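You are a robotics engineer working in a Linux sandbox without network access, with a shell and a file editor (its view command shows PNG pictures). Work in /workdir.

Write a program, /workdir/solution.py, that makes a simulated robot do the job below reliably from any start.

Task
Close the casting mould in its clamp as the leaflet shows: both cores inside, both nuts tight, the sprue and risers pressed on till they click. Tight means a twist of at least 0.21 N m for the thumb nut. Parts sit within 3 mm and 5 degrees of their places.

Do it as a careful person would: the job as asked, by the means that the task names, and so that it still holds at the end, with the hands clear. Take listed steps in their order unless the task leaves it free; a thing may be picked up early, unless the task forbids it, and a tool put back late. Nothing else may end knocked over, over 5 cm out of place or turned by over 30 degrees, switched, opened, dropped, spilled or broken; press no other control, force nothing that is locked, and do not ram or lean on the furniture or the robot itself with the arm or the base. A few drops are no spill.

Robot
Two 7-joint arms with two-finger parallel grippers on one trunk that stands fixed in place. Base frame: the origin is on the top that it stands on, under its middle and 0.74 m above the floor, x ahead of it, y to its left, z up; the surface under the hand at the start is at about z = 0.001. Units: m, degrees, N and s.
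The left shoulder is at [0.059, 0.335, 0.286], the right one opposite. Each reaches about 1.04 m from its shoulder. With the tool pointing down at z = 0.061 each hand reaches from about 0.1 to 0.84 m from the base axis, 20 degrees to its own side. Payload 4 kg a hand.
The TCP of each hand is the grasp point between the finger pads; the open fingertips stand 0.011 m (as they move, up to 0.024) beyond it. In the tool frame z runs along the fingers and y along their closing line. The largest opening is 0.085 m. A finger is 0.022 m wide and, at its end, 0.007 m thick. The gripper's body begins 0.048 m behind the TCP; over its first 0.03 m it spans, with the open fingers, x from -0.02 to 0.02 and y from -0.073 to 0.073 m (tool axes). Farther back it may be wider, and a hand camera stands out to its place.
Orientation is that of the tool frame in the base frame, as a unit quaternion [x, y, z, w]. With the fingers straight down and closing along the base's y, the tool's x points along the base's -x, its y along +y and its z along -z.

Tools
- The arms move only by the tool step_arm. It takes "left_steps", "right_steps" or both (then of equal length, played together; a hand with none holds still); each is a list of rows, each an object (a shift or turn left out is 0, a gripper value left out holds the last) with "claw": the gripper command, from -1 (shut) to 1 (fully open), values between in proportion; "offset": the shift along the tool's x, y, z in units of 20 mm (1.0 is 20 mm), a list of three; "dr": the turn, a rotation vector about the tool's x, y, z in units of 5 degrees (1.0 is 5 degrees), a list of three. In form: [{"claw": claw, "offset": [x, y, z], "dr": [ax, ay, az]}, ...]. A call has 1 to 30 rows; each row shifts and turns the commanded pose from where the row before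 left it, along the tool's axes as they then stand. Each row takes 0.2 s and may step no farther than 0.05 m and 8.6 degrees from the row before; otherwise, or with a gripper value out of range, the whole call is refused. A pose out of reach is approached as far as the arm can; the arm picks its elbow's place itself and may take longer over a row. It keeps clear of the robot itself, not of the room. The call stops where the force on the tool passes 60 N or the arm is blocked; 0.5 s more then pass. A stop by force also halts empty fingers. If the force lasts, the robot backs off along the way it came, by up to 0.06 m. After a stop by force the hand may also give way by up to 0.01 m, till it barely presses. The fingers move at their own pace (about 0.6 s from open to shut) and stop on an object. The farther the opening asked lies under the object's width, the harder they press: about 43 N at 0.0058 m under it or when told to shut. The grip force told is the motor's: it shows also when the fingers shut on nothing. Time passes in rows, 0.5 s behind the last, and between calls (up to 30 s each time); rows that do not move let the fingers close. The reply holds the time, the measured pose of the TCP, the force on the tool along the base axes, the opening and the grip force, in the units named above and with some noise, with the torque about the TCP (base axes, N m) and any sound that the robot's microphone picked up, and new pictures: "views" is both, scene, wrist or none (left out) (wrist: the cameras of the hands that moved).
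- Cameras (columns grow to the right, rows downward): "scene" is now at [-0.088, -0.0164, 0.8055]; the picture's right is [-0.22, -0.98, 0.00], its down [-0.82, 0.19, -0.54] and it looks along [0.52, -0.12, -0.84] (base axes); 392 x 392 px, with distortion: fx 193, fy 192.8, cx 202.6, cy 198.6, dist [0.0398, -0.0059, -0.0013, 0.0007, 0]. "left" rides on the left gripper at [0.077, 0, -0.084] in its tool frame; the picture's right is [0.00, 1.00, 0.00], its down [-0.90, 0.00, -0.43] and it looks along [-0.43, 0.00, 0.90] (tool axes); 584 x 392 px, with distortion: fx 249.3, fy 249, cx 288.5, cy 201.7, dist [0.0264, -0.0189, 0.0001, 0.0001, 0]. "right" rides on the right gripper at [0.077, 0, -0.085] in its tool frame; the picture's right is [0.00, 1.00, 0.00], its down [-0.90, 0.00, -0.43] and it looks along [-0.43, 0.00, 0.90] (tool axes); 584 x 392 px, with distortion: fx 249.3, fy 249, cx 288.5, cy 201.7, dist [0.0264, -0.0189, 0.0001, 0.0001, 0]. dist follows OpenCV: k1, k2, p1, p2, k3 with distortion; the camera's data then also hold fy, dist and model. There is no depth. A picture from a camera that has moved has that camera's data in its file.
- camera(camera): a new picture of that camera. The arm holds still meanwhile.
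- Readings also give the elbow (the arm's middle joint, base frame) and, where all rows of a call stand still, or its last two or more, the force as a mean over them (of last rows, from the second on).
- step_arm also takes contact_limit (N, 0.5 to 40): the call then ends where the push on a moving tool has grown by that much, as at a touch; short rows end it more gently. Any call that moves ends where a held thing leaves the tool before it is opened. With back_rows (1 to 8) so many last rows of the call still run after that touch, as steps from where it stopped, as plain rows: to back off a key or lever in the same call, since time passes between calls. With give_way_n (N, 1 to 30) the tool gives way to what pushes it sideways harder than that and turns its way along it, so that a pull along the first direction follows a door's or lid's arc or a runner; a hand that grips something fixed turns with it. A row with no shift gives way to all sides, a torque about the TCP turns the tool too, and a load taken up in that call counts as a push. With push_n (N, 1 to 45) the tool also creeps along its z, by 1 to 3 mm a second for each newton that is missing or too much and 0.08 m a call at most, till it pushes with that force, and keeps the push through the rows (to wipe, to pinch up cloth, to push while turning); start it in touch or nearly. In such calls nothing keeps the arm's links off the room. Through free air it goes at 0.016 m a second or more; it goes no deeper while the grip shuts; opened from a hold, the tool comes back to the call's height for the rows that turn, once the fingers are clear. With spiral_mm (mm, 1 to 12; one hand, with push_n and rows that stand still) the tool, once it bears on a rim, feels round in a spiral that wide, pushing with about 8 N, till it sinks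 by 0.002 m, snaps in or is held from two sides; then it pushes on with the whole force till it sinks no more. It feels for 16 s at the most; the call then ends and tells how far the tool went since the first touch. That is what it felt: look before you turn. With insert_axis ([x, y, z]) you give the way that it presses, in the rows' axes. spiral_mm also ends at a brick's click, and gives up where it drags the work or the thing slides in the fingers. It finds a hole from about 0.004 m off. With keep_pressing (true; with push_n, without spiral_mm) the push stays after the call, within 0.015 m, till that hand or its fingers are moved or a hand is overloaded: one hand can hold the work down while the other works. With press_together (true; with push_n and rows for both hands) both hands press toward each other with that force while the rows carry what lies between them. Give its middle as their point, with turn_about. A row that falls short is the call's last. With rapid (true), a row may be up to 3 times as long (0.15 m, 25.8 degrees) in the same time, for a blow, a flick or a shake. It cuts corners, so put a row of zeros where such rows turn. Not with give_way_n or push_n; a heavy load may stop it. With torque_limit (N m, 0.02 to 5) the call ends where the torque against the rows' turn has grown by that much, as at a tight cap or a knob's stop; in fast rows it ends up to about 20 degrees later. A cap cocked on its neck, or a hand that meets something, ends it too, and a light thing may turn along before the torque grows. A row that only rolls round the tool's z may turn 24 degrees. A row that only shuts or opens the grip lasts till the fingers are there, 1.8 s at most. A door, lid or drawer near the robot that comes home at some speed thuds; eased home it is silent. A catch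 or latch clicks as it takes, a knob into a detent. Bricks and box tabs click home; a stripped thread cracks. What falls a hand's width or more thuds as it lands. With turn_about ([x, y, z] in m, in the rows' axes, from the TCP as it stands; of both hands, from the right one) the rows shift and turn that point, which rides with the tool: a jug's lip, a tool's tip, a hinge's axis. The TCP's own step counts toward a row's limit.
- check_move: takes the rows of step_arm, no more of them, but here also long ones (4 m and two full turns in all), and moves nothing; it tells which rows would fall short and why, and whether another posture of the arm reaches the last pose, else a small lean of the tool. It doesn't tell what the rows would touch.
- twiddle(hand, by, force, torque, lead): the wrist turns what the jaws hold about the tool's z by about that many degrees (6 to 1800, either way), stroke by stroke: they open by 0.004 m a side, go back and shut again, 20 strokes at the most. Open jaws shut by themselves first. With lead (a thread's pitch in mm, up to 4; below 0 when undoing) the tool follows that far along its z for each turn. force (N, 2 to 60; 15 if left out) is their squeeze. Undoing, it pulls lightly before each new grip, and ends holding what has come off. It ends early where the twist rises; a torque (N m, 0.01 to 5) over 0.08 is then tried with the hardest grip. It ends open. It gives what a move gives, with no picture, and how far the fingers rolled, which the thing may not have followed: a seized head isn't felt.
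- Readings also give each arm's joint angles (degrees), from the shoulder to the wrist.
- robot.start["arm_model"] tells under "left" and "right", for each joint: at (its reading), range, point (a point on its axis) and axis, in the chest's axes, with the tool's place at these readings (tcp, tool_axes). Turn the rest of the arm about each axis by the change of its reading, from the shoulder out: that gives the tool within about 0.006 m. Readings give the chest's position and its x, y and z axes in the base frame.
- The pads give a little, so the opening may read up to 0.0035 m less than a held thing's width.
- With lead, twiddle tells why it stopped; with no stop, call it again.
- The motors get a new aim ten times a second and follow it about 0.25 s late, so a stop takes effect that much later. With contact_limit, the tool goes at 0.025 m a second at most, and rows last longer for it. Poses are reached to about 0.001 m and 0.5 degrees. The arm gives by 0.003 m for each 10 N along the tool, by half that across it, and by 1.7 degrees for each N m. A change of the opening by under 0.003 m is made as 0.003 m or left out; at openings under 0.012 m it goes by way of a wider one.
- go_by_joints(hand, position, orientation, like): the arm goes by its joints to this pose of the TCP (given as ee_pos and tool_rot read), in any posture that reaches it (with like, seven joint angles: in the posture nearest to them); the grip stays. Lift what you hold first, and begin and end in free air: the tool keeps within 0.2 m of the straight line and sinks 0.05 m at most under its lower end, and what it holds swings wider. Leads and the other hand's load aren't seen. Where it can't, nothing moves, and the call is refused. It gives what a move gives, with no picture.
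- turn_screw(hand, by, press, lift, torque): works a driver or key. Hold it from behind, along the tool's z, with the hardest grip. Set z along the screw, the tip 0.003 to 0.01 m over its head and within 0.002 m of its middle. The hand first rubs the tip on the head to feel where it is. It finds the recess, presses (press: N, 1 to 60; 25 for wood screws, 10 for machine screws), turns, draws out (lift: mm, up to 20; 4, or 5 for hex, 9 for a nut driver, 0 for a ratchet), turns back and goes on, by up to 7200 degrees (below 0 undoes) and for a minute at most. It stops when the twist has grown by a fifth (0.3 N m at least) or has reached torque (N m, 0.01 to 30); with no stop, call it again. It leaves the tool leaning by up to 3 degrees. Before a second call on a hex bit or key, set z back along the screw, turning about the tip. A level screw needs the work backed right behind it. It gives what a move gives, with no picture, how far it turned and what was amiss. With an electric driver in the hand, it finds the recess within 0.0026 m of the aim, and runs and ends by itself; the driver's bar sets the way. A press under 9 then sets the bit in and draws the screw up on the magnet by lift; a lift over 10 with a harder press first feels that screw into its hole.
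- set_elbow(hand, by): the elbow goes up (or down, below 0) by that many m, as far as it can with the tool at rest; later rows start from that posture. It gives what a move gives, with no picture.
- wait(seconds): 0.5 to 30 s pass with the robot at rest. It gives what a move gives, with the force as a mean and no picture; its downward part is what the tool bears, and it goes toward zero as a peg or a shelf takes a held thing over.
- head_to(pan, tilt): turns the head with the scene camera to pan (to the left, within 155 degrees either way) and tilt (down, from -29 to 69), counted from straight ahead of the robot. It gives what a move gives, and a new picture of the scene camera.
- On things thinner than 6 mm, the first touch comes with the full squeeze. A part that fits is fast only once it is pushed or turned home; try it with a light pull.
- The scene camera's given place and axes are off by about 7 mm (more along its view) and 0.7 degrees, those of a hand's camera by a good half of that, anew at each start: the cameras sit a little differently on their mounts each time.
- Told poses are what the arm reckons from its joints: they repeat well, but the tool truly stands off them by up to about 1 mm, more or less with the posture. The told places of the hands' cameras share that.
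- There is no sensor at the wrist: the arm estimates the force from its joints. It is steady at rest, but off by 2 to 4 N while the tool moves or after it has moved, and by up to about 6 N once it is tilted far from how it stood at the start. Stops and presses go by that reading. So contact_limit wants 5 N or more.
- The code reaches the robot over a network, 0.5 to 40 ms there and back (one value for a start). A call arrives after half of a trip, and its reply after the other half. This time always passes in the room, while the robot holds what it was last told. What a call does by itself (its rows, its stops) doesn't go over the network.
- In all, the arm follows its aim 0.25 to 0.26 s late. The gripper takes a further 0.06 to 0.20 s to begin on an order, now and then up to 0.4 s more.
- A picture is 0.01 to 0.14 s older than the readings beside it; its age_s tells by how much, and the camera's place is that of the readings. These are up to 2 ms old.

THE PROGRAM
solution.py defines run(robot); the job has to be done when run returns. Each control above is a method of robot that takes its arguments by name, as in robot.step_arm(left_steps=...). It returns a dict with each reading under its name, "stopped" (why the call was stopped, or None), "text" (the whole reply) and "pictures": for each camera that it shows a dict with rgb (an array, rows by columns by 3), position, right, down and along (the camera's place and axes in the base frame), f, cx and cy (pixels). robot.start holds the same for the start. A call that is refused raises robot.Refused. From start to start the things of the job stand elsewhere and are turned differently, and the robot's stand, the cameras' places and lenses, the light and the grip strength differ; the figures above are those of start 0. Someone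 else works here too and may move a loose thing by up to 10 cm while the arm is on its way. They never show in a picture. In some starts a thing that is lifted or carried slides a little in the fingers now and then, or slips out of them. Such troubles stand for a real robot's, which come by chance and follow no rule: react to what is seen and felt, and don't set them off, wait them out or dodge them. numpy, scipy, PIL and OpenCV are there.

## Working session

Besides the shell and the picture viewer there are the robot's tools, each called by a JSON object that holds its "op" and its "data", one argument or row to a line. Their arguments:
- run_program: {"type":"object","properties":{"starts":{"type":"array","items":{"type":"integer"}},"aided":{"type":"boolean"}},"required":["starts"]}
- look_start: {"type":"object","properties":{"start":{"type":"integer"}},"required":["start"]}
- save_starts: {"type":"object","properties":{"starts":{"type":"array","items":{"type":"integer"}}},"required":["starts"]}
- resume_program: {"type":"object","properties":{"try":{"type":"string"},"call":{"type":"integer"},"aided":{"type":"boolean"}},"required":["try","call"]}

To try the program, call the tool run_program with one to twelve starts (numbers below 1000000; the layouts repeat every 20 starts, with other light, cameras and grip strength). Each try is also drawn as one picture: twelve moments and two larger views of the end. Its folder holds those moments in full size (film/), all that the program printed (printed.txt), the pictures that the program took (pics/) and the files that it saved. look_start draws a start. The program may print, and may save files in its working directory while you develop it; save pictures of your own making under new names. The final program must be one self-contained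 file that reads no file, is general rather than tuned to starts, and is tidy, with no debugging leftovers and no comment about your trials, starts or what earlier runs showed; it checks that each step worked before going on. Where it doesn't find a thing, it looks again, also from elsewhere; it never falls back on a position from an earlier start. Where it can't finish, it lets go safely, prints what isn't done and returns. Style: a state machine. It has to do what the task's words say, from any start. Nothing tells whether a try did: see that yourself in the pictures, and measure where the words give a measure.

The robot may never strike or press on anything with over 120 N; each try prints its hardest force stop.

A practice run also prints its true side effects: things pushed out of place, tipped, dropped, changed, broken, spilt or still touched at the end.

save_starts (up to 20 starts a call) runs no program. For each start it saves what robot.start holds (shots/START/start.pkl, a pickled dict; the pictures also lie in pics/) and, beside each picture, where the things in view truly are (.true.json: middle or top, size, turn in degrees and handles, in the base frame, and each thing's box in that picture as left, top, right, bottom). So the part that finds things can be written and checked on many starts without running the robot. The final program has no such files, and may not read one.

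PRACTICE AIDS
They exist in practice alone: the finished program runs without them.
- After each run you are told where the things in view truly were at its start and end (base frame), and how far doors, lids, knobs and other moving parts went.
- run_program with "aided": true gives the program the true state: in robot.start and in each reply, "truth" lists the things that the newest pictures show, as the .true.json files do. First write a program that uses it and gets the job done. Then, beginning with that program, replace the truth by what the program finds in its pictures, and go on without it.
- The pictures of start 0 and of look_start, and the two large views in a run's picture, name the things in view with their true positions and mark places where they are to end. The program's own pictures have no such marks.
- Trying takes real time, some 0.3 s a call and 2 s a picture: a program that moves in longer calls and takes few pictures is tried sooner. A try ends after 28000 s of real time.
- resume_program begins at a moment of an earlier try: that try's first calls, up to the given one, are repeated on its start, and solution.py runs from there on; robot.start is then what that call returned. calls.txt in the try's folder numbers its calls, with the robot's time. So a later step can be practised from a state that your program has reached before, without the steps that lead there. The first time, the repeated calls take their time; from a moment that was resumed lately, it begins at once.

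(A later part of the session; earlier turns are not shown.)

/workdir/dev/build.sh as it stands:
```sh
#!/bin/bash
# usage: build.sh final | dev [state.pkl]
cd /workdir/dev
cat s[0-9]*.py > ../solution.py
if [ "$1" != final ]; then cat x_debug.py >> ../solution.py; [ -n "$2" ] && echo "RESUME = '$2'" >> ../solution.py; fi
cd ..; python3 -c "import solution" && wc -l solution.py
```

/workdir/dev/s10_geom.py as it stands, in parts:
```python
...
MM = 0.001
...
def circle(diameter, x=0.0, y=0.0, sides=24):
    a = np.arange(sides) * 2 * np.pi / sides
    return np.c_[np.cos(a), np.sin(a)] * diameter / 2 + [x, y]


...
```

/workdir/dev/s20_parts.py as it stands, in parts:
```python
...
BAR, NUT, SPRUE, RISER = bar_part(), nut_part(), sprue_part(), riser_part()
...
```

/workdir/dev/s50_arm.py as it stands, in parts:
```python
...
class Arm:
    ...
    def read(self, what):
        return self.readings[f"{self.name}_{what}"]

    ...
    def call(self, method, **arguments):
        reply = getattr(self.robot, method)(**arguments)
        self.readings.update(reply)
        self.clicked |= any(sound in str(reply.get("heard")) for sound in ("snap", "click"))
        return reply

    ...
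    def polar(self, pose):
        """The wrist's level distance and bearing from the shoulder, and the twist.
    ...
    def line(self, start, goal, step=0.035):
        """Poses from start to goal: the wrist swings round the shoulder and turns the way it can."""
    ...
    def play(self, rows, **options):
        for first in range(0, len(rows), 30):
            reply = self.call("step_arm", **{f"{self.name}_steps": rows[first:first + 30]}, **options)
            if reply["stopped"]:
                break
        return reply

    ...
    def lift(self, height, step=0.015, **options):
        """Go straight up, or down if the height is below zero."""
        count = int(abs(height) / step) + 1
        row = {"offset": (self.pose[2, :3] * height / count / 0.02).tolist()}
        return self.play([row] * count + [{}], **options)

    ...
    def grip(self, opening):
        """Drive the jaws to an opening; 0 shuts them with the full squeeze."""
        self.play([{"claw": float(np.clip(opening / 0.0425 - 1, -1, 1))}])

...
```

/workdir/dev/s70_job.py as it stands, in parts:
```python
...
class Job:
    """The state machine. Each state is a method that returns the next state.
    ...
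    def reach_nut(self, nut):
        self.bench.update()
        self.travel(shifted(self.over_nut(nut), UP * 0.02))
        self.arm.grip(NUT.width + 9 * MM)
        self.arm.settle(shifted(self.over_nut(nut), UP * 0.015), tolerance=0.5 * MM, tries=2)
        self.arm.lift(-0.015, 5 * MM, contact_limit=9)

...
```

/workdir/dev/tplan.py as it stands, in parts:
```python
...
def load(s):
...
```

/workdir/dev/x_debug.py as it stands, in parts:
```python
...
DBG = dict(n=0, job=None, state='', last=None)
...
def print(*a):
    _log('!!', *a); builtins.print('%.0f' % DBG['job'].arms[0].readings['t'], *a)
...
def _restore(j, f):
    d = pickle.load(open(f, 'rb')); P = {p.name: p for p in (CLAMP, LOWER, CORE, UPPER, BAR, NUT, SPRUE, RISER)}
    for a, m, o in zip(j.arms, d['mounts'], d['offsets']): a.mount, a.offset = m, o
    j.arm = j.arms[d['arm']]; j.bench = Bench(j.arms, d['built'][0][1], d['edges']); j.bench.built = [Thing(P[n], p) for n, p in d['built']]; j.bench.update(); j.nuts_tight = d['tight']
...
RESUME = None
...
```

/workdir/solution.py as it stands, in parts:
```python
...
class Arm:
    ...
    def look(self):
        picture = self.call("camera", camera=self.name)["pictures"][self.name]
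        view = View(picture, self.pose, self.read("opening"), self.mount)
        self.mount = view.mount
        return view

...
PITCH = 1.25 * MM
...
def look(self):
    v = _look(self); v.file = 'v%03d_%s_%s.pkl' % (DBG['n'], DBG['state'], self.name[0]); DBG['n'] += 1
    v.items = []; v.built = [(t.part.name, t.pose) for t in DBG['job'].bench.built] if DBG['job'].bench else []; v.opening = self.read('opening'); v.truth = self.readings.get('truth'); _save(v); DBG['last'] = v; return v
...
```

```bash
cd /workdir; awk '$1>825 && $1<900' runs/019_start4/log.txt | cut -c1-250; grep -c . runs/019_start*/log.txt; grep -h "short\|SHORT\|cannot" runs/019_start*/log.txt | cut -c1-400
```

```text
 826.5     target riser 1.00 [223.8 137.9 10.6] y70.9 l93.8 cpu 1.5 v086 TRUE-est [-0.33  0.05 -0.45] tilt 94
 826.5 choose r riser
 826.5     plan r cost 240 op 49 tw 270>120 tilt 0 [372.2 225.2 10.5] y-90.0 l93.8 cpu 1.0
 826.5 approach r riser
 831.3     fit1 riser 0.91/0.95 [224.5 137.8 10.7] y71.0 l93.8 moved [ 0.68 -0.15  0.09] v087 TRUE-est [-1.01  0.19 -0.54] tilt 94
 831.3     fit2 riser 0.90/0.95 [223.7 138.1 11.7] y71.1 l93.8 moved [-0.77  0.31  1.04] v087 TRUE-est [-0.24 -0.12 -1.58] tilt 94
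 831.3     fit2 riser 0.92/0.97 [223.6 138.1 12.1] y70.7 l94.7 moved [-0.86  0.28  1.2 ] v087 TRUE-est [-0.15 -0.09 -1.75] tilt 94
 834.0 grasp r riser
 835.8       {'contact_limit': 9} [228.9 154.1 28.6] y-18.9 l179.7 F [0.3, 1.1, 1.3] T [-0.12, 0.07, 0.1] op 0.0486 0.1  
 837.4     held [  0.11 -16.68  16.69] change [-0.19  0.23  0.  ] [ 0.   -0.    0.02] v088 TRUE-est [ 0.55 -1.13 -0.58] tilt 95
 837.4 carry r riser
 841.2       {} [292.6 183.8 43.5] y-95.8 l179.7 F [-1.9, 0.7, -0.6] T [-0.18, -0.31, 0.06] op 0.0 36.9  stopped in row 11 (right hand): the held thing left the tool
 841.2     SHORT [229.3 153.8 43.6] y-18.9 l179.7 [  0.52  71.31 269.81] -> ['[229.3 153.8 43.6] y-18.9 l179.7', '[372.1 208.5 43.2] y-180.0 l180.0', '[372.1 208.5 43.2] y-180.0 l180.0'] [  0.63  60.33 119.69] at [292.6 183.8 43.5] y-95.8 l179.7 [41.
 841.2 !! carry: the right arm fell short of its goal (stopped in row 11 (right hand): the held thing left the tool; the commanded pose is now the measured one)
 841.2 recover r riser
 843.5 survey r riser
 847.8     loose riser 0.70 (275 176) l94 cpu 0.4 v089
 847.8 examine r riser
 853.6     target riser 0.94 [258.8 173.3 10.5] y11.7 l93.8 cpu 1.3 v090 TRUE-est [-0.42 -0.69 -0.33] tilt 94
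 853.6 choose r riser
 853.6     plan r cost 220 op 49 tw 214>120 tilt 0 [372.2 225.2 10.5] y-90.0 l93.8 cpu 0.9
 853.6 approach r riser
 858.6     fit1 riser 0.94/0.94 [258.9 173.1 10.4] y11.7 l93.8 moved [ 0.12 -0.11 -0.1 ] v091 TRUE-est [-0.53 -0.58 -0.23] tilt 94
 858.6     fit2 riser 0.92/0.97 [258.8 173.3 10.4] y11.6 l93.8 moved [-0.07  0.1   0.07] v091 TRUE-est [-0.46 -0.68 -0.29] tilt 94
 858.6     fit2 riser 0.91/0.97 [258.8 173.3 10.5] y11.5 l94.0 moved [-0.08  0.1   0.08] v091 TRUE-est [-0.45 -0.68 -0.31] tilt 94
 860.0 grasp r riser
 861.7       {'contact_limit': 9} [275.8 176.7 26.9] y-78.2 l179.6 F [-0.8, -0.3, 1.3] T [0.05, -0.29, -0.14] op 0.0493 0.1  
 863.4     held [ -0.27 -16.78  16.67] change [-0.39  0.13 -0.  ] [-0.02 -0.    0.09] v092 TRUE-est [-0.52  0.52 -0.31] tilt 91
 863.4 carry r riser
 867.9 set_down r riser
 867.9     slide [ -0.26 -16.78  16.88] change [ 0.   -0.    0.21] [-0. -0.  0.] v093 TRUE-est [0.34 0.78 0.1 ] tilt 92
 871.1       {'contact_limit': 7} [372.5 208.9 26.8] y-179.9 l179.7 F [0.1, -0.2, 0.7] T [-0.02, 0.07, -0.11] op 0.0339 46.9  
 872.2 examine r riser
 877.5     target riser 0.84 [371.9 225.6 10.2] y-89.7 l93.8 cpu 0.6 v094 TRUE-est [-0.03 -0.65 -0.08] tilt 94
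 877.5 choose r riser
 877.5     plan r cost 54 op 27 tw 226>172 tilt 45 [248.7 -142.3 2.0] y-150.0 l0.0 cpu 0.2
 877.5 approach r riser
 882.1     fit1 riser 0.94/0.94 [372.8 225.2 10.0] y-90.1 l93.8 moved [ 0.73 -0.42 -0.17] v095 TRUE-est [-0.76 -0.23  0.09] tilt 94
 882.1     fit2 riser 0.77/0.82 [372.1 225.4 9.1] y-89.8 l93.8 moved [-0.57  0.23 -0.9 ] v095 TRUE-est [-0.19 -0.46  0.99] tilt 94
 882.1     fit2 riser 0.78/0.83 [372.2 225.4 8.7] y-89.9 l93.2 moved [-0.55  0.22 -1.16] v095 TRUE-est [-0.21 -0.45  1.25] tilt 94
 883.5 grasp r riser
 885.2       {'contact_limit': 9} [371.2 190.0 27.9] y-89.7 l135.0 F [-1.0, 0.3, 0.6] T [-0.04, 0.0, -0.09] op 0.0269 0.1  
 886.4     held [11.37 -0.11 38.76] change [-0.28 -0.11 -0.01] [ 0.01 -0.   -0.02] v096 TRUE-est [-0.24 -0.25  1.18] tilt 94
 886.4 carry r riser
 893.5 set_down r riser
 893.5     slide [10.6  -0.12 39.51] change [-0.77 -0.    0.75] [ 0.   -2.24 -0.  ] v097 TRUE-est [-0.06 -0.51 -0.71] tilt 1
 896.7       {'contact_limit': 7} [267.8 -131.9 37.6] y-150.2 l133.2 F [0.4, 0.8, 5.3] T [-0.3, 0.27, 0.12] op 0.0115 47.0  
 898.0 examine r riser
runs/019_start10/log.txt:402
runs/019_start11/log.txt:392
runs/019_start18/log.txt:379
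runs/019_start2/log.txt:395
runs/019_start4/log.txt:410
runs/019_start5/log.txt:379
runs/019_start6/log.txt:391
runs/019_start7/log.txt:382
runs/019_start8/log.txt:417
runs/019_start9/log.txt:383
 841.2     SHORT [229.3 153.8 43.6] y-18.9 l179.7 [  0.52  71.31 269.81] -> ['[229.3 153.8 43.6] y-18.9 l179.7', '[372.1 208.5 43.2] y-180.0 l180.0', '[372.1 208.5 43.2] y-180.0 l180.0'] [  0.63  60.33 119.69] at [292.6 183.8 43.5] y-95.8 l179.7 [41.2, 60.9, -49.4, 78.9, 48.3, 62.2, -14.2] [0.3401, -0.0951, 0.495] ["right joints allow a turn about the tool's z of: [230.0, -200.0]", 'stopped in row
 841.2 !! carry: the right arm fell short of its goal (stopped in row 11 (right hand): the held thing left the tool; the commanded pose is now the measured one)
 751.3     cannot l [417.2 -268.4 79.4] y104.5 l180.0
 751.3     cannot l [396.9 -279.9 79.4] y134.5 l180.0
```

```bash
cd /workdir; for s in 8 18 2 4 5 6 7 9 10 11; do echo "== $s"; awk '/ tighten /{f=1} / survey /{f=0} f' runs/019_start$s/log.txt | grep torque_limit | tail -4 | sed -E 's/.*\} //; s/l179.[0-9]|l180.0//; s/F \[[^]]*\]//' | cut -c1-200; grep "snap" runs/019_start$s/log.txt | sed -E 's/\].*//' | tr -s ' ' | tr '\n' ';'; echo; done; cat runs/019_start4/printed.txt | tail -5; ls runs/019_start4 | grep -v pkl
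```

```text
== 8
[388.2 -113.1 103.1] y165.9   T [0.44, -0.16, -0.13] op 0.0288 42.9  stopped in row 11 (left hand): the torque grew by the amount asked
[388.2 -113.1 103.0] y155.4   T [-0.13, -0.19, -0.17] op 0.0288 43.1  stopped in row 3 (left hand): the torque grew by the amount asked
[388.1 2.4 102.3] y-129.4   T [-0.01, -0.18, -0.55] op 0.0272 42.8  stopped in row 6 (left hand): the torque grew by the amount asked
[388.3 2.7 102.2] y-131.7   T [0.11, 0.01, 0.03] op 0.0269 43.0  stopped in row 3 (left hand): the torque grew by the amount asked
 845.5 {'push_n': 30} [389.1 -55.4 133.4; 920.1 {'push_n': 20} [387.7 -25.7 127.6;1004.9 {'push_n': 15} [389.1 -85.6 127.7;
== 18
[388.8 103.0 103.0] y-8.9   T [-0.14, -0.08, 0.29] op 0.0272 46.7  stopped in row 4 (right hand): the torque grew by the amount asked
[388.8 103.0 103.0] y-10.1   T [-0.36, 0.03, -0.18] op 0.0268 47.2  stopped in row 2 (right hand): the torque grew by the amount asked
[389.3 -13.3 102.6] y-0.6   T [0.0, -0.13, 0.07] op 0.0268 47.0  stopped in row 2 (right hand): the torque grew by the amount asked
[389.2 -13.2 102.5] y-1.3   T [-0.36, 0.04, 0.02] op 0.0268 46.6  stopped in row 2 (right hand): the torque grew by the amount asked
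 728.7 {'push_n': 35} [389.3 44.7 133.5; 805.2 {'push_n': 20} [388.5 74.6 128.0; 901.5 {'push_n': 25} [390.5 16.1 127.3;
== 2
[337.8 52.4 102.6] y-177.3   T [0.16, -0.49, -0.81] op 0.0271 51.9  stopped in row 11 (left hand): the torque grew by the amount asked
[337.9 52.4 102.7] y-179.5   T [0.0, -0.38, -0.16] op 0.0269 52.2  stopped in row 3 (left hand): the torque grew by the amount asked
[337.8 -63.1 102.2] y-142.2   T [0.56, -0.4, 0.07] op 0.0269 52.2  stopped in row 7 (left hand): the torque grew by the amount asked
[337.9 -63.0 102.3] y-142.3   T [0.3, -0.47, 0.05] op 0.0269 51.5  stopped in row 2 (left hand): the torque grew by the amount asked
 756.0 {'push_n': 25} [337.4 -5.9 134.2; 849.8 {'push_n': 25} [337.8 23.5 127.7; 950.5 {'push_n': 20} [337.4 -35.6 127.9;
== 4
[288.1 103.0 102.2] y-3.4   T [0.02, -0.05, -0.83] op 0.0276 47.0  stopped in row 4 (right hand): the torque grew by the amount asked
[287.0 103.2 102.4] y-7.9   T [-0.19, -0.06, -0.44] op 0.0269 46.9  stopped in row 3 (right hand): the torque grew by the amount asked
[288.4 -12.9 102.9] y-43.4   T [-0.07, 0.03, -0.5] op 0.0269 46.7  stopped in row 8 (right hand): the torque grew by the amount asked
[288.2 -12.7 102.9] y-45.6   T [-0.03, 0.02, -0.21] op 0.0269 46.1  stopped in row 3 (right hand): the torque grew by the amount asked
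 707.8 {'push_n': 20} [288.0 44.6 134.4; 803.4 {'push_n': 20} [287.7 75.0 126.8; 938.1 {'push_n': 20} [287.9 15.6 126.7;
== 5
[387.9 -12.9 102.5] y158.2   T [0.17, -0.28, 0.01] op 0.0288 36.6  stopped in row 13 (left hand): the torque grew by the amount asked
[388.1 -12.9 102.5] y156.5   T [-0.02, -0.03, -0.06] op 0.0283 36.5  stopped in row 2 (left hand): the torque grew by the amount asked
[388.3 103.1 102.4] y-122.3   T [0.09, 0.13, -0.14] op 0.0269 36.3  stopped in row 6 (left hand): the torque grew by the amount asked
[388.6 103.3 102.4] y-136.8   T [-0.22, -0.12, 0.24] op 0.0271 36.8  stopped in row 5 (left hand): the torque grew by the amount asked
 669.3 {'push_n': 35} [389.1 45.1 133.3; 748.4 {'push_n': 20} [389.0 74.1 126.9; 857.5 {'push_n': 25} [388.7 15.4 127.3;
== 6
[337.7 -46.5 102.7] y-90.3   T [-0.23, 0.35, 0.26] op 0.0277 44.9  stopped in row 12 (right hand): the torque grew by the amount asked
[337.7 -46.3 102.8] y-91.7   T [-0.36, 0.33, 0.1] op 0.0277 44.7  stopped in row 2 (right hand): the torque grew by the amount asked
[338.7 -162.9 102.8] y-16.2   T [-0.15, 0.29, -0.19] op 0.0289 44.9  stopped in row 2 (right hand): the torque grew by the amount asked
[338.7 -162.9 102.7] y-17.4   T [0.14, 0.07, -0.12] op 0.0289 45.0  stopped in row 2 (right hand): the torque grew by the amount asked
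 719.5 {'push_n': 30} [337.7 -104.3 133.6; 824.4 {'push_n': 15} [337.9 -75.1 127.3; 910.9 {'push_n': 15} [338.3 -134.7 127.3;
== 7
[337.1 -47.0 103.0] y-6.8   T [0.27, 0.25, -0.02] op 0.0268 43.6  stopped in row 3 (right hand): the torque grew by the amount asked
[337.0 -46.9 102.9] y-9.6   T [0.18, 0.34, -0.06] op 0.0268 43.4  stopped in row 3 (right hand): the torque grew by the amount asked
[338.7 -163.6 102.9] y-14.8   T [-0.09, 0.17, -0.17] op 0.0268 43.7  stopped in row 2 (right hand): the torque grew by the amount asked
[338.6 -163.5 102.8] y-16.0   T [-0.09, -0.07, -0.13] op 0.0268 44.1  stopped in row 2 (right hand): the torque grew by the amount asked
 699.6 {'push_n': 25} [338.0 -105.6 133.9; 778.1 {'push_n': 25} [338.0 -76.4 127.6; 867.9 {'push_n': 30} [337.6 -135.4 127.4;
== 9
[389.6 104.0 102.8] y-147.0   T [0.01, -0.15, -0.13] op 0.0269 46.8  stopped in row 9 (left hand): the torque grew by the amount asked
[389.9 104.2 102.9] y-147.8   T [-0.17, 0.04, -0.02] op 0.0269 47.0  stopped in row 2 (left hand): the torque grew by the amount asked
[389.0 -13.3 102.9] y-97.4   T [-0.12, 0.36, -0.52] op 0.0269 46.9  stopped in row 2 (left hand): the torque grew by the amount asked
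[389.1 -12.8 102.9] y-99.9   T [-0.04, 0.03, -0.19] op 0.0269 47.1  stopped in row 3 (left hand): the torque grew by the amount asked
 703.3 {'push_n': 25} [389.5 45.6 133.3; 811.0 {'push_n': 25} [389.5 73.6 127.7; 900.0 {'push_n': 15} [388.9 14.7 127.8;
== 10
[388.4 -63.0 102.9] y167.5   T [0.15, -0.19, -0.09] op 0.0289 49.6  stopped in row 12 (left hand): the torque grew by the amount asked
[388.6 -63.0 103.1] y164.3   T [-0.14, -0.12, -0.31] op 0.0285 50.2  stopped in row 3 (left hand): the torque grew by the amount asked
[388.2 53.2 102.4] y-85.9   T [0.06, -0.05, -0.34] op 0.0269 49.3  stopped in row 2 (left hand): the torque grew by the amount asked
[388.2 53.2 102.6] y-86.9   T [0.35, -0.28, -0.28] op 0.0269 49.7  stopped in row 2 (left hand): the torque grew by the amount asked
 731.2 {'push_n': 20} [388.6 -5.0 133.2; 820.2 {'push_n': 25} [387.5 24.6 127.4; 923.8 {'push_n': 20} [388.4 -34.0 127.3;
== 11
[388.0 102.8 102.9] y-82.3   T [-0.05, -0.12, -0.24] op 0.0268 43.5  stopped in row 2 (left hand): the torque grew by the amount asked
[388.0 102.9 102.8] y-84.1   T [0.04, 0.02, 0.02] op 0.0268 42.4  stopped in row 3 (left hand): the torque grew by the amount asked
[388.1 -13.3 102.5] y-92.4   T [0.22, -0.27, 0.29] op 0.0271 42.6  stopped in row 2 (left hand): the torque grew by the amount asked
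[388.1 -13.2 102.5] y-92.4   T [0.37, -0.28, 0.03] op 0.0268 42.9  stopped in row 2 (left hand): the torque grew by the amount asked
 707.8 {'push_n': 30} [388.3 44.9 133.3; 791.3 {'push_n': 15} [388.2 74.2 127.3; 896.4 {'push_n': 20} [387.5 16.3 127.8;
80 examine: no lower mould half where one was expected
247 slide clamp bar [ 0.1 -0.   2.6] v041
841 carry: the right arm fell short of its goal (stopped in row 11 (right hand): the held thing left the tool; the commanded pose is now the measured one)
947 The mould is closed.
calls.txt
film
film.png
log.txt
pics
printed.txt
solution.py
```

```bash
cd /workdir; for s in 8 18 2 4 5 6 7 9 10 11; do echo -n "$s run_down strokes/stops: "; awk '/ run_down /{f=1} / tighten /{f=0} f' runs/019_start$s/log.txt | grep torque_limit | awk '{n++} /stopped/{m++} END{printf "%d %d   tighten: ", n, m}'; awk '/ tighten /{f=1} / survey /{f=0} f' runs/019_start$s/log.txt | grep torque_limit | sed -E 's/.*stopped in row ([0-9]+).*/\1/; s/.*torque_limit.*/-/' | tr '\n' ' '; echo; done; python3 - <<'EOF'
import pickle,glob
f=sorted(glob.glob('/workdir/runs/019_start7/v*survey*.pkl'))[-1]
d=pickle.load(open(f,'rb'))
for t in d['truth']:
    if 'nut' in t['name'] or 'clamp' in t['name']: print(t)
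EOF
```

```text
8 run_down strokes/stops: 16 0   tighten: - - - 11 3 6 3 
18 run_down strokes/stops: 16 0   tighten: - - 13 3 11 12 4 2 2 2 
2 run_down strokes/stops: 16 0   tighten: - - - 12 13 11 3 7 2 
4 run_down strokes/stops: 16 0   tighten: - - - 7 10 4 3 8 3 
5 run_down strokes/stops: 16 0   tighten: - - - 13 2 6 5 
6 run_down strokes/stops: 16 0   tighten: - - 13 - 11 - 12 2 2 2 
7 run_down strokes/stops: 16 0   tighten: - - 13 4 13 13 3 3 2 2 
9 run_down strokes/stops: 16 0   tighten: - - - 11 6 9 2 2 3 
10 run_down strokes/stops: 17 1   tighten: - - - 12 3 2 2 
11 run_down strokes/stops: 16 0   tighten: - - 13 12 11 10 2 3 2 2 
{'name': 'clamp bar', 'centre': [0.338, -0.106, 0.069], 'size': [0.144, 0.04, 0.018], 'yaw': 90.0, 'tilt': 0, 'foot_top_z': [0.06, 0.078]}
{'name': 'thumb nut', 'centre': [0.338, -0.047, 0.078], 'size': [0.029, 0.029, 0.016], 'yaw': 14.0, 'tilt': 0, 'foot_top_z': [0.07, 0.086]}
{'name': 'thumb nut', 'centre': [0.338, -0.163, 0.078], 'size': [0.029, 0.029, 0.016], 'yaw': 97.0, 'tilt': 0, 'foot_top_z': [0.07, 0.086]}
```

View /workdir/runs/019_start4/film.png

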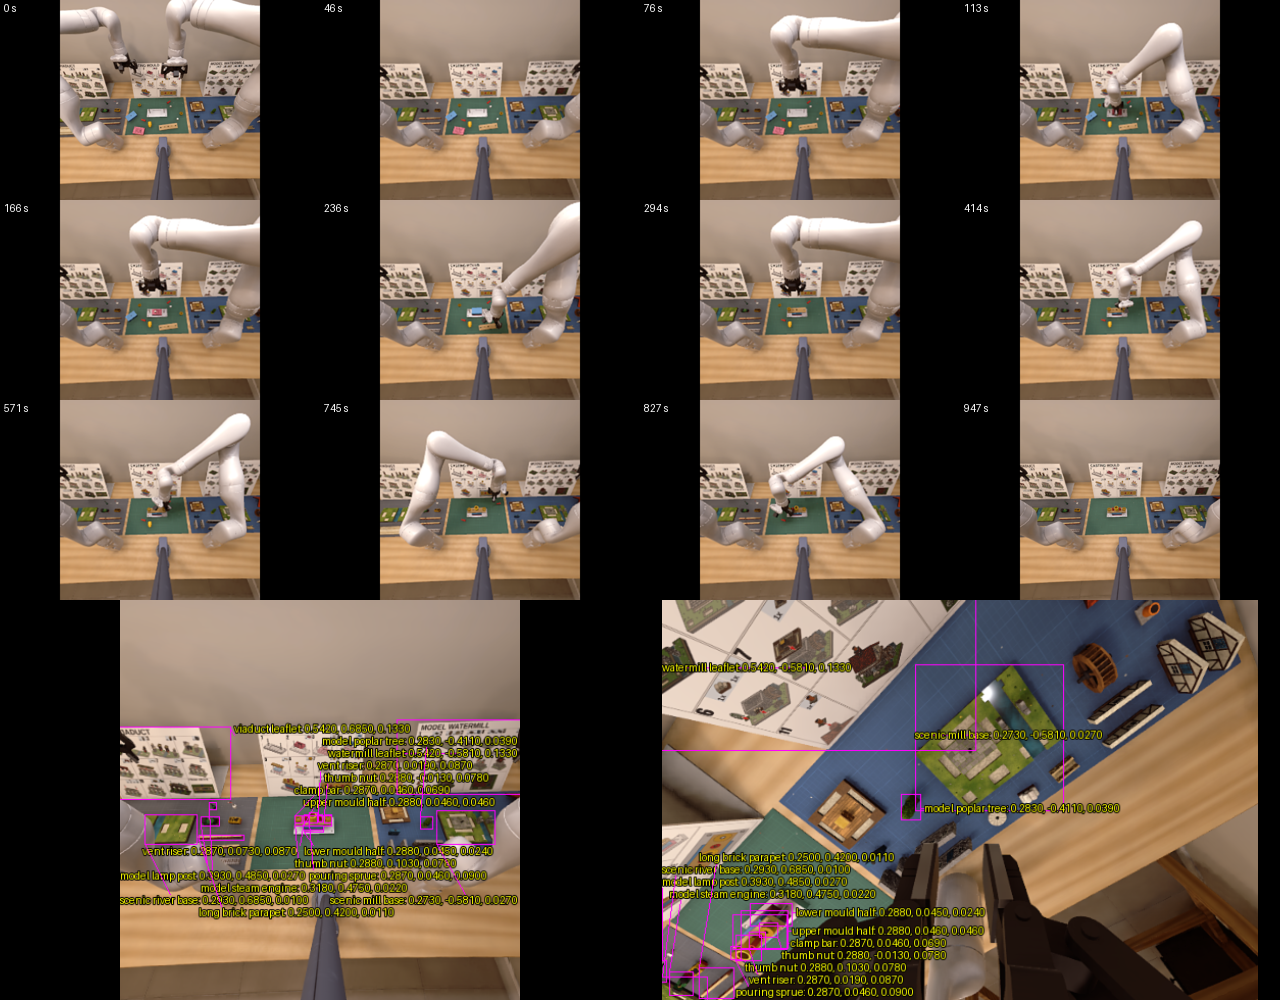

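```bash
cd /workdir; cat dev/x_nut.py | head -70; ls runs | head -30; awk '/ run_down /{f=1} / survey /{f=0} f' runs/019_start10/log.txt | grep "torque_limit\|tighten\|fit" | sed -E 's/F \[[^]]*\]//' | cut -c1-170
```

```text
def stroke(a,deg,limit=0.4):
    r=a.play([{'claw':.025/.0425-1}]); op=a.read('opening'),a.read('finger_force')
    r=a.play(roll(deg,1.25,int(np.ceil(deg/23))),torque_limit=limit)
    print('   stroke',op,'tw %.0f lean %.1f'%(a.twist(a.pose),180-lean(a.pose)),a.read('ft_torque'),a.read('force'),r['t'],r['stopped'])
    return r
def rundown(a,x,z,zend):
    while z>zend+1e-4:
        deg=min(270,(z-zend)/.00125*360)
        a.grip(0.036)
        g=overnut(a,x,z,315); 
        back=(315-a.twist(a.pose))
        a.play(roll(-back,0,int(np.ceil(abs(back)/23))+1)); a.settle(g,tolerance=.0005,tries=2)
        r=stroke(a,deg)
        z-=deg/360*.00125
        if r['stopped']: break
    a.grip(0.038); a.play([{}])
    return nutpose(a,x,z)
def run(robot):
    R=dict(robot.start)
    L=Arm(robot,R,'left'); A=Arm(robot,R,'right')
    A.mount,A.clamp,pl=pickle.load(open('/workdir/runs/007_start0/state.pkl','rb'))
    PARTS={p.name:p for p in (CLAMP,LOWER,CORE,UPPER,BAR,NUT,SPRUE,RISER)}; pl=[(PARTS[n],s) for n,s in pl]; placed=[(BAR,pl[-1][1])]
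    for a,pose,x in ((L,frame([.235,-.205,TABLE],119-15),.058),):
        if a is L:
            calibrate(L,A.clamp,[(q.shape,A.clamp@s) for q,s in pl],0.0)
            print('A clamp',A.clamp[:3,3]*1e3,heading(A.clamp))
        held=pick(a,NUT,pose)
        held=align(a,NUT,held,frame([x,0,.068]),.0133,placed,want=220)
        r=a.play(a.shifts(-UP*0.012,0.002),contact_limit=6); short(r,a); p=where(a,held)
        if p[2,3]>.078:
            r=a.play([{}]*3,push_n=8,spiral_mm=3); short(r,a); p=where(a,held)
        r=a.play([{}]*3,push_n=5); short(r,a); p=where(a,held)
        r=a.play(roll(120,1.25),torque_limit=0.35); short(r,a); p=where(a,held)
        a.grip(0.038); a.play([{}]); q=nutpose(a,x,p[2,3])
        q=rundown(a,x,q[2,3],.0688)
    pickle.dump((A.mount,A.clamp,L.mount,L.clamp,[(q.name,s) for q,s in pl]),open('state.pkl','wb'))
    for x in (.058,-.058):
        g=overnut(a,x,.0685,315); travel(a,g,0.125); a.settle(g); r=a.play([{'claw':-1}]); short(r,a)
        for i in range(19):
            r=a.play(roll(15,1.25)+[{}]); print(i*15+15,'%.1f'%a.twist(a.pose),a.read('ft_torque'),a.read('force'),a.read('opening'),r.get('sound'))
            if abs(a.read('ft_torque')[2])>0.5: break
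        a.grip(0.038); r=a.play([{}]); short(r,a); nutpose(a,x,.068)
002_start1
003_start0
004_start0
005_start0
006_start0
007_start0
008_start0
009_start0
010_start0
011_start0
012_start0
013_start1
013_start14
013_start6
014_start0
015_start0
016_start0
016_start1
016_start2
016_start3
017_start0
017_start1
017_start16
017_start18
017_start3
017_start8
018_start18
019_start10
019_start11
019_start18
 360.0     fit1 thumb 0.77/0.95 [388.0 -62.8 76.9] y91.0 l0.0 moved [-0.45  0.15 -1.06] v058 TRUE-est [ 0.04 -0.22  0.06] tilt 0
 360.0     fit1 thumb 0.78/0.95 [388.0 -62.8 77.0] y91.7 l0.0 moved [-0.45  0.15 -1.04] v058 TRUE-est [ 0.04 -0.22  0.04] tilt 0
 360.0     fit1 thumb 0.76/0.94 [388.0 -62.8 77.0] y120.0 l0.0 moved [-0.45  0.15 -1.04] v058 TRUE-est [ 0.04 -0.22  0.04] tilt 0
 365.8       {'torque_limit': 0.35} [387.6 -63.0 110.1] y-5.4 l179.7  T [0.2, -0.04, -0.07] op 0.0269 18.8  
 379.1       {'torque_limit': 0.35} [387.9 -62.9 107.9] y-5.6 l179.6  T [0.09, -0.33, -0.06] op 0.0269 19.2  
 395.1       {'torque_limit': 0.35} [387.3 -62.9 107.2] y-5.8 l179.9  T [-0.05, -0.21, 0.01] op 0.0269 19.1  
 405.8       {'torque_limit': 0.35} [387.3 -62.7 106.7] y-5.7 l179.8  T [0.27, -0.3, -0.1] op 0.0269 19.7  
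 417.4       {'torque_limit': 0.35} [388.0 -63.1 105.4] y-6.0 l179.7  T [-0.37, -0.31, 0.14] op 0.0269 19.9  
 430.0       {'torque_limit': 0.35} [388.0 -62.9 103.7] y-5.7 l179.7  T [0.24, -0.48, -0.06] op 0.0269 20.2  
 442.4       {'torque_limit': 0.35} [388.0 -62.8 103.6] y-5.6 l179.9  T [0.1, -0.24, -0.2] op 0.0269 19.1  
 453.4       {'torque_limit': 0.35} [388.0 -63.0 103.1] y174.4 l179.8  T [0.06, -0.31, -0.01] op 0.0269 19.3  
 456.1     fit1 thumb 0.70/0.92 [388.0 -62.9 70.1] y92.6 l0.0 moved [-0.38  0.08 -1.03] v059 TRUE-est [-0.03 -0.14  0.91] tilt 0
 456.1     fit1 thumb 0.69/0.91 [388.0 -62.8 70.1] y93.7 l0.0 moved [-0.37  0.09 -1.  ] v059 TRUE-est [-0.04 -0.16  0.88] tilt 0
 456.1     fit1 thumb 0.70/0.92 [388.0 -62.9 70.1] y115.3 l0.0 moved [-0.37  0.08 -0.99] v059 TRUE-est [-0.04 -0.14  0.87] tilt 0
 463.7     fit1 thumb 0.79/0.94 [387.7 53.2 77.0] y98.7 l0.0 moved [-0.02  0.17 -0.98] v060 TRUE-est [ 0.28 -0.23 -0.02] tilt 0
 463.7     fit1 thumb 0.78/0.92 [387.7 53.2 77.0] y99.8 l0.0 moved [-0.02  0.17 -0.98] v060 TRUE-est [ 0.28 -0.24 -0.02] tilt 0
 463.7     fit1 thumb 0.80/0.94 [387.7 53.3 77.1] y100.9 l0.0 moved [-0.03  0.21 -0.94] v060 TRUE-est [ 0.29 -0.27 -0.06] tilt 0
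 469.2       {'torque_limit': 0.35} [386.5 53.0 110.3] y4.2 l180.0  T [0.21, -0.28, -0.11] op 0.0269 18.8  
 478.4       {'torque_limit': 0.35} [388.1 53.4 108.7] y-137.2 l180.0  T [-0.05, -0.13, 0.17] op 0.0269 19.0  stopped in row 3 (left hand): the torque grew by the amount 
 488.5       {'torque_limit': 0.35} [387.8 53.0 108.2] y4.0 l179.8  T [0.04, -0.62, -0.05] op 0.0269 19.6  
 498.4       {'torque_limit': 0.35} [388.1 53.2 106.7] y4.4 l179.6  T [0.42, -0.27, 0.0] op 0.0269 19.8  
 510.3       {'torque_limit': 0.35} [387.9 53.1 105.8] y4.4 l179.9  T [0.1, -0.23, -0.17] op 0.0269 18.7  
 520.6       {'torque_limit': 0.35} [388.1 53.0 104.7] y4.0 l179.7  T [0.28, -0.47, -0.06] op 0.0269 19.1  
 532.9       {'torque_limit': 0.35} [388.1 53.1 103.7] y4.7 l180.0  T [0.1, -0.41, -0.06] op 0.0269 19.2  
 543.0       {'torque_limit': 0.35} [387.9 52.9 102.6] y4.0 l179.8  T [0.23, -0.29, 0.09] op 0.0269 19.6  
 551.6       {'torque_limit': 0.35} [388.1 53.6 103.2] y-115.5 l179.7  T [-0.07, -0.38, -0.18] op 0.0269 18.8  
 555.0     fit1 thumb 0.70/0.89 [388.0 53.3 70.3] y99.3 l0.0 moved [ 0.21  0.21 -0.88] v061 TRUE-est [ 0.04 -0.27  0.72] tilt 0
 555.0     fit1 thumb 0.68/0.87 [388.0 53.3 70.3] y100.9 l0.0 moved [ 0.22  0.22 -0.88] v061 TRUE-est [ 0.03 -0.29  0.73] tilt 0
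 555.0     fit1 thumb 0.67/0.85 [388.0 53.3 70.3] y103.5 l0.0 moved [ 0.22  0.23 -0.9 ] v061 TRUE-est [ 0.03 -0.3   0.75] tilt 0
 556.2 tighten l sprue
 567.0       {'torque_limit': 0.35} [388.1 53.3 102.9] y154.3 l179.6  T [0.04, -0.39, 0.11] op 0.0289 49.8  
 581.7       {'torque_limit': 0.35} [388.2 -63.1 103.3] y144.6 l179.8  T [0.1, -0.31, 0.03] op 0.0269 49.8  
 595.5       {'torque_limit': 0.35} [388.1 53.1 102.6] y154.3 l179.8  T [-0.07, -0.35, -0.15] op 0.0281 49.9  
 609.8       {'torque_limit': 0.35} [388.4 -63.0 102.9] y167.5 l179.7  T [0.15, -0.19, -0.09] op 0.0289 49.6  stopped in row 12 (left hand): the torque grew by the amount
 612.8       {'torque_limit': 0.35} [388.6 -63.0 103.1] y164.3 l179.6  T [-0.14, -0.12, -0.31] op 0.0285 50.2  stopped in row 3 (left hand): the torque grew by the amount
 623.6       {'torque_limit': 0.35} [388.2 53.2 102.4] y-85.9 l180.0  T [0.06, -0.05, -0.34] op 0.0269 49.3  stopped in row 2 (left hand): the torque grew by the amount a
 626.7       {'torque_limit': 0.35} [388.2 53.2 102.6] y-86.9 l180.0  T [0.35, -0.28, -0.28] op 0.0269 49.7  stopped in row 2 (left hand): the torque grew by the amount a
```

```bash
cd /workdir; grep -l "^15 " runs/*/printed.txt; for f in $(grep -l "^15 " runs/*/printed.txt); do echo $f; grep -A22 "^15 " $f | cut -c1-150; done
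```

```text
runs/011_start0/printed.txt
runs/011_start0/printed.txt
15 300.0 [-0.15, 0.39, 0.16] [1.9, 1.5, -1.6] 0.0267 None
30 285.1 [0.28, 0.35, 0.03] [2.9, -0.7, -1.6] 0.0267 None
45 270.2 [-0.04, 0.07, 0.07] [0.4, 0.6, -2.0] 0.0267 None
60 255.2 [0.19, 0.24, 0.13] [1.7, -0.6, -1.4] 0.0267 None
75 240.0 [0.1, 0.28, 0.02] [0.9, 0.6, -1.6] 0.0267 None
90 224.9 [-0.16, 0.17, 0.04] [0.3, 1.1, -1.1] 0.0267 None
105 210.3 [-0.02, 0.32, -0.03] [1.1, 0.5, -0.8] 0.0267 None
120 195.2 [0.03, 0.28, 0.09] [0.5, -1.4, -1.9] 0.0267 None
135 180.2 [0.19, 0.21, 0.04] [0.9, -3.1, -2.2] 0.0267 None
150 165.1 [-0.19, 0.11, 0.06] [-1.1, -1.5, -2.1] 0.0267 None
165 150.2 [-0.09, 0.5, 0.15] [0.8, -1.3, -2.6] 0.0267 None
180 135.3 [0.08, 0.26, 0.1] [-0.7, -2.0, 0.3] 0.0267 None
195 120.3 [-0.02, 0.27, 0.06] [-0.5, 0.0, -0.6] 0.0267 None
210 105.2 [0.01, 0.37, 0.11] [-2.2, -0.4, 1.6] 0.0267 None
225 90.1 [0.0, 0.32, 0.12] [-3.7, -0.8, -0.9] 0.0267 None
240 75.4 [0.08, 0.32, 0.1] [-2.2, -1.6, -0.2] 0.0267 None
255 59.9 [-0.06, 0.15, 0.02] [-4.8, -0.5, -0.5] 0.0267 None
270 44.8 [-0.27, 0.24, 0.1] [-4.5, -0.5, 0.6] 0.0267 None
285 30.3 [-0.32, 0.21, 0.09] [-4.4, 2.4, -1.0] 0.0267 None
    [337.3  53.2 101.4] F [0.1, 1.1, -4.1] T [-0.04, 0.12, 0.09] op 0.038 0.0 t 516.1 []
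  nut 0.88 [58.15  0.05 67.4 ] 7.28236068425848
    [338.1 -62.6 103.1] F [1.6, 0.8, -1.7] T [-0.06, 0.33, 0.03] op 0.0288 43.1 t 529.9 []
15 299.8 [-0.03, 0.27, -0.09] [1.9, 0.5, -1.3] 0.0288 None
30 285.0 [-0.11, -0.01, 0.07] [0.4, 0.4, -1.6] 0.0288 None
45 270.1 [-0.07, 0.17, -0.03] [1.4, 1.4, -1.2] 0.0288 None
60 255.0 [0.07, 0.47, -0.05] [3.3, 0.2, -1.5] 0.0288 None
75 239.8 [-0.28, 0.24, -0.02] [1.6, 1.1, -4.1] 0.0288 None
90 224.8 [-0.05, 0.21, 0.0] [0.9, -1.6, -2.2] 0.0288 None
105 210.0 [-0.22, 0.37, 0.08] [0.6, 0.2, 0.2] 0.0288 None
120 194.8 [-0.21, 0.26, 0.08] [0.8, -2.1, -0.1] 0.0288 None
135 179.9 [0.15, 0.12, 0.07] [0.3, -3.2, -0.8] 0.0288 None
150 165.0 [0.33, 0.43, 0.02] [-0.8, -1.1, -1.5] 0.0285 None
165 150.1 [0.04, 0.16, 0.04] [-0.6, 0.4, -0.3] 0.0267 None
180 134.8 [0.01, 0.09, 0.06] [-0.1, -0.5, 1.3] 0.0267 None
195 119.6 [-0.05, 0.07, 0.04] [1.1, 3.2, -0.1] 0.0272 None
210 104.8 [-0.12, 0.23, 0.14] [1.1, 0.9, 0.9] 0.0275 None
225 90.2 [-0.21, 0.1, 0.36] [1.3, 0.3, -2.7] 0.0285 None
240 75.5 [0.11, 0.33, 0.45] [3.9, -2.1, -0.2] 0.0288 None
255 60.0 [-0.41, 0.28, 0.02] [3.4, 1.3, -1.1] 0.028 None
270 46.1 [0.09, 0.16, 0.71] [0.2, -3.1, -1.8] 0.0275 None
    [338.7 -62.8 101.4] F [0.5, 0.2, -2.7] T [-0.05, 0.22, 0.08] op 0.0385 0.0 t 549.4 []
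  nut 0.92 [-57.66   0.16  67.03] 3.711711050876475
```

```bash
cd /workdir; ls runs/019_start10/state_* runs/019_start5/state_* | tail -24 | tr '\n' ' '; echo; grep -n " 62[6-9]\.\| 63[0-2]\." runs/019_start10/calls.txt | cut -c1-100; head -3 runs/019_start10/calls.txt | cut -c1-200
cat > dev/x_torque.py <<'EOF'

def run(robot):
    j = DBG['job'] = Job(robot); _restore(j, RESUME); a = j.arm
    for nut in j.nuts:
        j.reach_nut(nut); a.grip(0)
        def T():
            r = a.call('wait', seconds=2); return a.read('ft_torque')[2]
        t0 = a.polar(a.pose)[2]; out = ['0:%.2f/%.2f' % (T(), T())]
        for i in range(14):
            a.play([{'dr': [0, 0, 2 / 5]}, {}]); out.append('%.1f:%.2f' % (t0 - a.polar(a.pose)[2], T()))
        print(' '.join(out)); a.grip(NUT.width + 9 * MM); print('open %.2f %.2f' % (T(), T())); a.lift(0.025)
EOF
```

```text
runs/019_start10/state_00148.3.pkl runs/019_start10/state_00186.8.pkl runs/019_start10/state_00223.9.pkl runs/019_start10/state_00268.3.pkl runs/019_start10/state_00285.4.pkl runs/019_start10/state_00318.8.pkl runs/019_start10/state_00351.3.pkl runs/019_start10/state_00628.7.pkl runs/019_start10/state_00733.7.pkl runs/019_start10/state_00822.4.pkl runs/019_start10/state_00926.2.pkl runs/019_start5/state_00060.5.pkl runs/019_start5/state_00101.9.pkl runs/019_start5/state_00139.6.pkl runs/019_start5/state_00176.7.pkl runs/019_start5/state_00218.1.pkl runs/019_start5/state_00264.7.pkl runs/019_start5/state_00297.9.pkl runs/019_start5/state_00325.6.pkl runs/019_start5/state_00603.1.pkl runs/019_start5/state_00671.8.pkl runs/019_start5/state_00750.9.pkl runs/019_start5/state_00765.4.pkl runs/019_start5/state_00859.8.pkl 
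375:375 626.7 s step_arm
376:376 627.6 s step_arm
377:377 628.7 s step_arm
378:378 628.8 s check_move
379:379 631.9 s step_arm
1 1.2 s step_arm
2 9.1 s go_by_joints
3 9.8 s step_arm
```

```bash
cd /workdir; dev/build.sh dev /workdir/runs/019_start10/state_00628.7.pkl; cat dev/x_torque.py >> solution.py
```

```text
1771 solution.py
```

{"op": "resume_program", "data": {
  "try": "019_start10",
  "call": 377
}}

```text
start 10: the program ran to its end; ended at 763 s after 79 calls; force stops 0; side effects: none; picture: runs/020_start10/film.png
truly, at the start (base frame, m): lower mould half middle [0.216, 0.171, 0.014], turned -7.0 degrees; window core middle [0.471, -0.129, 0.014], turned 42.0 degrees; window core middle [0.469, -0.092, 0.014], turned -15.0 degrees; upper mould half middle [0.449, 0.202, 0.016], turned 47.0 degrees; clamp bar middle [0.228, -0.209, 0.011], turned 166.0 degrees; thumb nut middle [0.501, 0.013, 0.01], turned 86.0 degrees; vent riser middle [0.224, -0.047, 0.009], turned 51.0 degrees; thumb nut middle [0.229, 0.1, 0.01], turned -76.0 degrees; vent riser middle [0.239, 0.037, 0.009], turned -46.0 degrees; pouring sprue middle [0.4, 0.098, 0.017], turned 163.0 degrees; sluice gate middle [0.348, -0.326, 0.022], turned -94.0 degrees; short stone wall middle [0.278, -0.301, 0.026], turned 0.0 degrees; short stone wall middle [0.278, -0.351, 0.026], turned 0.0 degrees; loft floor middle [0.443, -0.346, 0.019], turned -87.0 degrees; model coal wagon middle [0.418, 0.325, 0.016], turned -94.0 degrees; model poplar tree middle [0.383, -0.461, 0.039], turned -85.0 degrees
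truly, at the end (base frame, m): lower mould half middle [0.388, -0.005, 0.024], turned 90.0 degrees; window core middle [0.388, -0.017, 0.035], turned 90.0 degrees; window core middle [0.388, 0.007, 0.035], turned 0.0 degrees; upper mould half middle [0.388, -0.004, 0.046], turned 90.0 degrees; clamp bar middle [0.387, -0.006, 0.069], turned 90.0 degrees; thumb nut middle [0.388, 0.053, 0.078], turned 6.0 degrees; vent riser middle [0.224, -0.047, 0.009], turned 51.0 degrees; thumb nut middle [0.388, -0.063, 0.078], turned -141.0 degrees; vent riser middle [0.239, 0.037, 0.009], turned -46.0 degrees; pouring sprue middle [0.4, 0.098, 0.017], turned 163.0 degrees; mould leaflet middle [0.647, -0.005, 0.133], turned -91.0 degrees; short stone wall middle [0.278, -0.301, 0.026], turned 0.0 degrees; sluice gate middle [0.348, -0.326, 0.022], turned -94.0 degrees; loft floor middle [0.443, -0.346, 0.019], turned -87.0 degrees; short stone wall middle [0.278, -0.351, 0.026], turned 0.0 degrees; model poplar tree middle [0.383, -0.461, 0.039], turned -85.0 degrees
687 0:-0.29/-0.13 1.5:0.04 3.6:0.00 5.5:-0.04 6.8:-0.03 8.9:-0.10 10.6:0.32 12.8:0.10 14.7:0.05 17.1:0.14 18.7:0.21 20.7:0.41 22.6:0.05 24.7:0.24 26.7:0.60
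693 open -0.16 -0.17
755 0:0.03/0.10 1.6:0.05 3.4:0.11 5.3:0.04 7.6:0.11 9.0:0.24 10.8:0.37 12.9:0.27 14.8:0.16 16.8:0.18 19.5:0.10 21.1:0.49 23.0:0.11 25.3:0.56 26.7:0.45
762 open 0.05 0.05
```

```bash
cd /workdir; cat > dev/x_torque.py <<'EOF'

def run(robot):
    j = DBG['job'] = Job(robot); _restore(j, RESUME); a = j.arm; data = []
    def yaws():
        a.look(); return [t['yaw'] for t in a.readings['truth'] if 'nut' in t['name']]
    for k, nut in enumerate(j.nuts):
        j.reach_nut(nut); print('yaw', yaws())
        a.play([{'dr': [0, 0, 3]}] * 6); a.grip(0); print('gripped', yaws(), a.read('opening'))
        a.play([{'dr': [0, 0, -3]}] * 6); t0 = a.polar(a.pose)[2]; print('undone', yaws())
        for i in range(85):
            r = a.play([{'dr': [0, 0, 3 / 5], 'offset': [0, 0, PITCH * 3 / 360 / 0.02]}]); T = [a.read('ft_torque')[2]]
            for _ in range(2): a.call('wait', seconds=0.5); T.append(a.read('ft_torque')[2])
            data.append((k, t0 - a.polar(a.pose)[2] - 90, *T, a.read('opening')))
            if i % 10 == 9: print(i, '%.0f' % data[-1][1], T, yaws(), a.read('opening'))
            if r.get('heard') or r['stopped'] or np.mean(T) > 1.8: print('end', data[-1], r['stopped']); break
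        a.grip(NUT.width + 9 * MM); a.lift(0.025)
    pickle.dump(data, open('tq.pkl', 'wb'))
EOF
dev/build.sh dev /workdir/runs/019_start10/state_00628.7.pkl; cat dev/x_torque.py >> solution.py
```

```text
1771 solution.py
```

{"op": "resume_program", "data": {
  "try": "019_start10",
  "call": 377,
  "aided": true
}}

```text
start 10: the program ran to its end; ended at 1132 s after 552 calls; force stops 0; side effects: none; picture: runs/021_start10/film.png
truly, at the start (base frame, m): lower mould half middle [0.216, 0.171, 0.014], turned -7.0 degrees; window core middle [0.471, -0.129, 0.014], turned 42.0 degrees; window core middle [0.469, -0.092, 0.014], turned -15.0 degrees; upper mould half middle [0.449, 0.202, 0.016], turned 47.0 degrees; clamp bar middle [0.228, -0.209, 0.011], turned 166.0 degrees; thumb nut middle [0.501, 0.013, 0.01], turned 86.0 degrees; vent riser middle [0.224, -0.047, 0.009], turned 51.0 degrees; thumb nut middle [0.229, 0.1, 0.01], turned -76.0 degrees; vent riser middle [0.239, 0.037, 0.009], turned -46.0 degrees; pouring sprue middle [0.4, 0.098, 0.017], turned 163.0 degrees; sluice gate middle [0.348, -0.326, 0.022], turned -94.0 degrees; short stone wall middle [0.278, -0.301, 0.026], turned 0.0 degrees; short stone wall middle [0.278, -0.351, 0.026], turned 0.0 degrees; loft floor middle [0.443, -0.346, 0.019], turned -87.0 degrees; model coal wagon middle [0.418, 0.325, 0.016], turned -94.0 degrees; model poplar tree middle [0.383, -0.461, 0.039], turned -85.0 degrees
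truly, at the end (base frame, m): lower mould half middle [0.388, -0.005, 0.024], turned 90.0 degrees; upper mould half middle [0.388, -0.004, 0.046], turned 90.0 degrees; clamp bar middle [0.387, -0.006, 0.069], turned 90.0 degrees; thumb nut middle [0.388, 0.053, 0.078], turned 11.0 degrees; thumb nut middle [0.388, -0.063, 0.078], turned -141.0 degrees; vent riser middle [0.239, 0.037, 0.009], turned -46.0 degrees; pouring sprue middle [0.4, 0.098, 0.017], turned 163.0 degrees; mould leaflet middle [0.647, -0.005, 0.133], turned -91.0 degrees; short stone wall middle [0.278, -0.301, 0.026], turned 0.0 degrees; sluice gate middle [0.348, -0.326, 0.022], turned -94.0 degrees; loft floor middle [0.443, -0.346, 0.019], turned -87.0 degrees; short stone wall middle [0.278, -0.351, 0.026], turned 0.0 degrees; model poplar tree middle [0.383, -0.461, 0.039], turned -85.0 degrees; stone window wall middle [0.298, -0.441, 0.026], turned -92.0 degrees; stone door wall middle [0.248, -0.441, 0.026], turned -88.0 degrees; millstone middle [0.253, -0.561, 0.008], turned -90.0 degrees
633 yaw [26.0, -115.0]
636 gripped [26.0, -115.0] 0.0269
638 undone [115.0, -115.0]
666 9 -60 [0.01, -0.07, -0.29] [87.0, -113.0] 0.0269
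693 19 -30 [0.0, -0.09, -0.11] [58.0, -111.0] 0.0269
720 29 -1 [0.32, 0.38, 0.3] [34.0, -110.0] 0.0277
748 39 30 [-0.1, -0.24, -0.44] [30.0, -109.0] 0.0285
776 49 59 [0.61, -0.04, 0.01] [19.0, -108.0] 0.0281
803 59 90 [-0.11, -0.07, -0.11] [18.0, -107.0] 0.0281
831 69 119 [0.36, 0.21, -0.06] [13.0, -106.0] 0.0289
860 79 149 [0.07, -0.01, -0.12] [13.0, -105.0] 0.0269
889 yaw [2.0, -104.0]
891 gripped [2.0, -104.0] 0.0285
893 undone [2.0, -29.0]
921 9 -61 [0.05, 0.05, -0.01] [3.0, -57.0] 0.0269
949 19 -31 [0.68, 0.52, 0.3] [4.0, -86.0] 0.0273
977 29 -1 [0.43, 0.11, -0.05] [4.0, -101.0] 0.0289
1005 39 30 [-0.12, -0.21, -0.31] [7.0, -111.0] 0.0281
1032 49 59 [0.55, -0.02, 0.13] [9.0, -130.0] 0.0273
1060 59 90 [0.05, 0.07, -0.36] [9.0, -134.0] 0.0289
1088 69 119 [0.62, 0.55, 0.37] [10.0, -141.0] 0.0277
1115 79 150 [-0.2, -0.21, -0.35] [11.0, -141.0] 0.0281
```

```bash
cd /workdir; python3 - <<'EOF'
import pickle, numpy as np, cv2
d=np.array(pickle.load(open('runs/021_start10/tq.pkl','rb')))
im=np.full((760,1200,3),255,np.uint8)
for k in (0,1):
    e=d[d[:,0]==k]; y0=250+380*k
    X=lambda a:int((a+95)*4.4); Y=lambda t:int(y0-t*230)
    for t in (-.4,-.2,0,.2,.4,.6,.8,1): cv2.line(im,(0,Y(t)),(1200,Y(t)),(200,200,200) if t else (0,0,0)); cv2.putText(im,str(t),(2,Y(t)),0,.4,(0,0,0))
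    for a in range(-90,170,30): cv2.line(im,(X(a),Y(1)),(X(a),Y(-.4)),(200,200,200)); cv2.putText(im,str(a),(X(a),Y(-.45)),0,.4,(0,0,0))
    for r in e:
        for t,c in zip(r[2:5],((0,0,255),(0,160,0),(255,0,0))): cv2.circle(im,(X(r[1]),Y(t)),2,c,-1)
    cv2.polylines(im,[np.array([(X(r[1]),Y(r[2:5].mean())) for r in e])],False,(0,0,0))
    cv2.polylines(im,[np.array([(X(r[1]),Y(0.8+(r[5]-.0269)*100)) for r in e])],False,(200,0,200))
cv2.imwrite('a.png',im)
EOF
```

```text
(no output)
```

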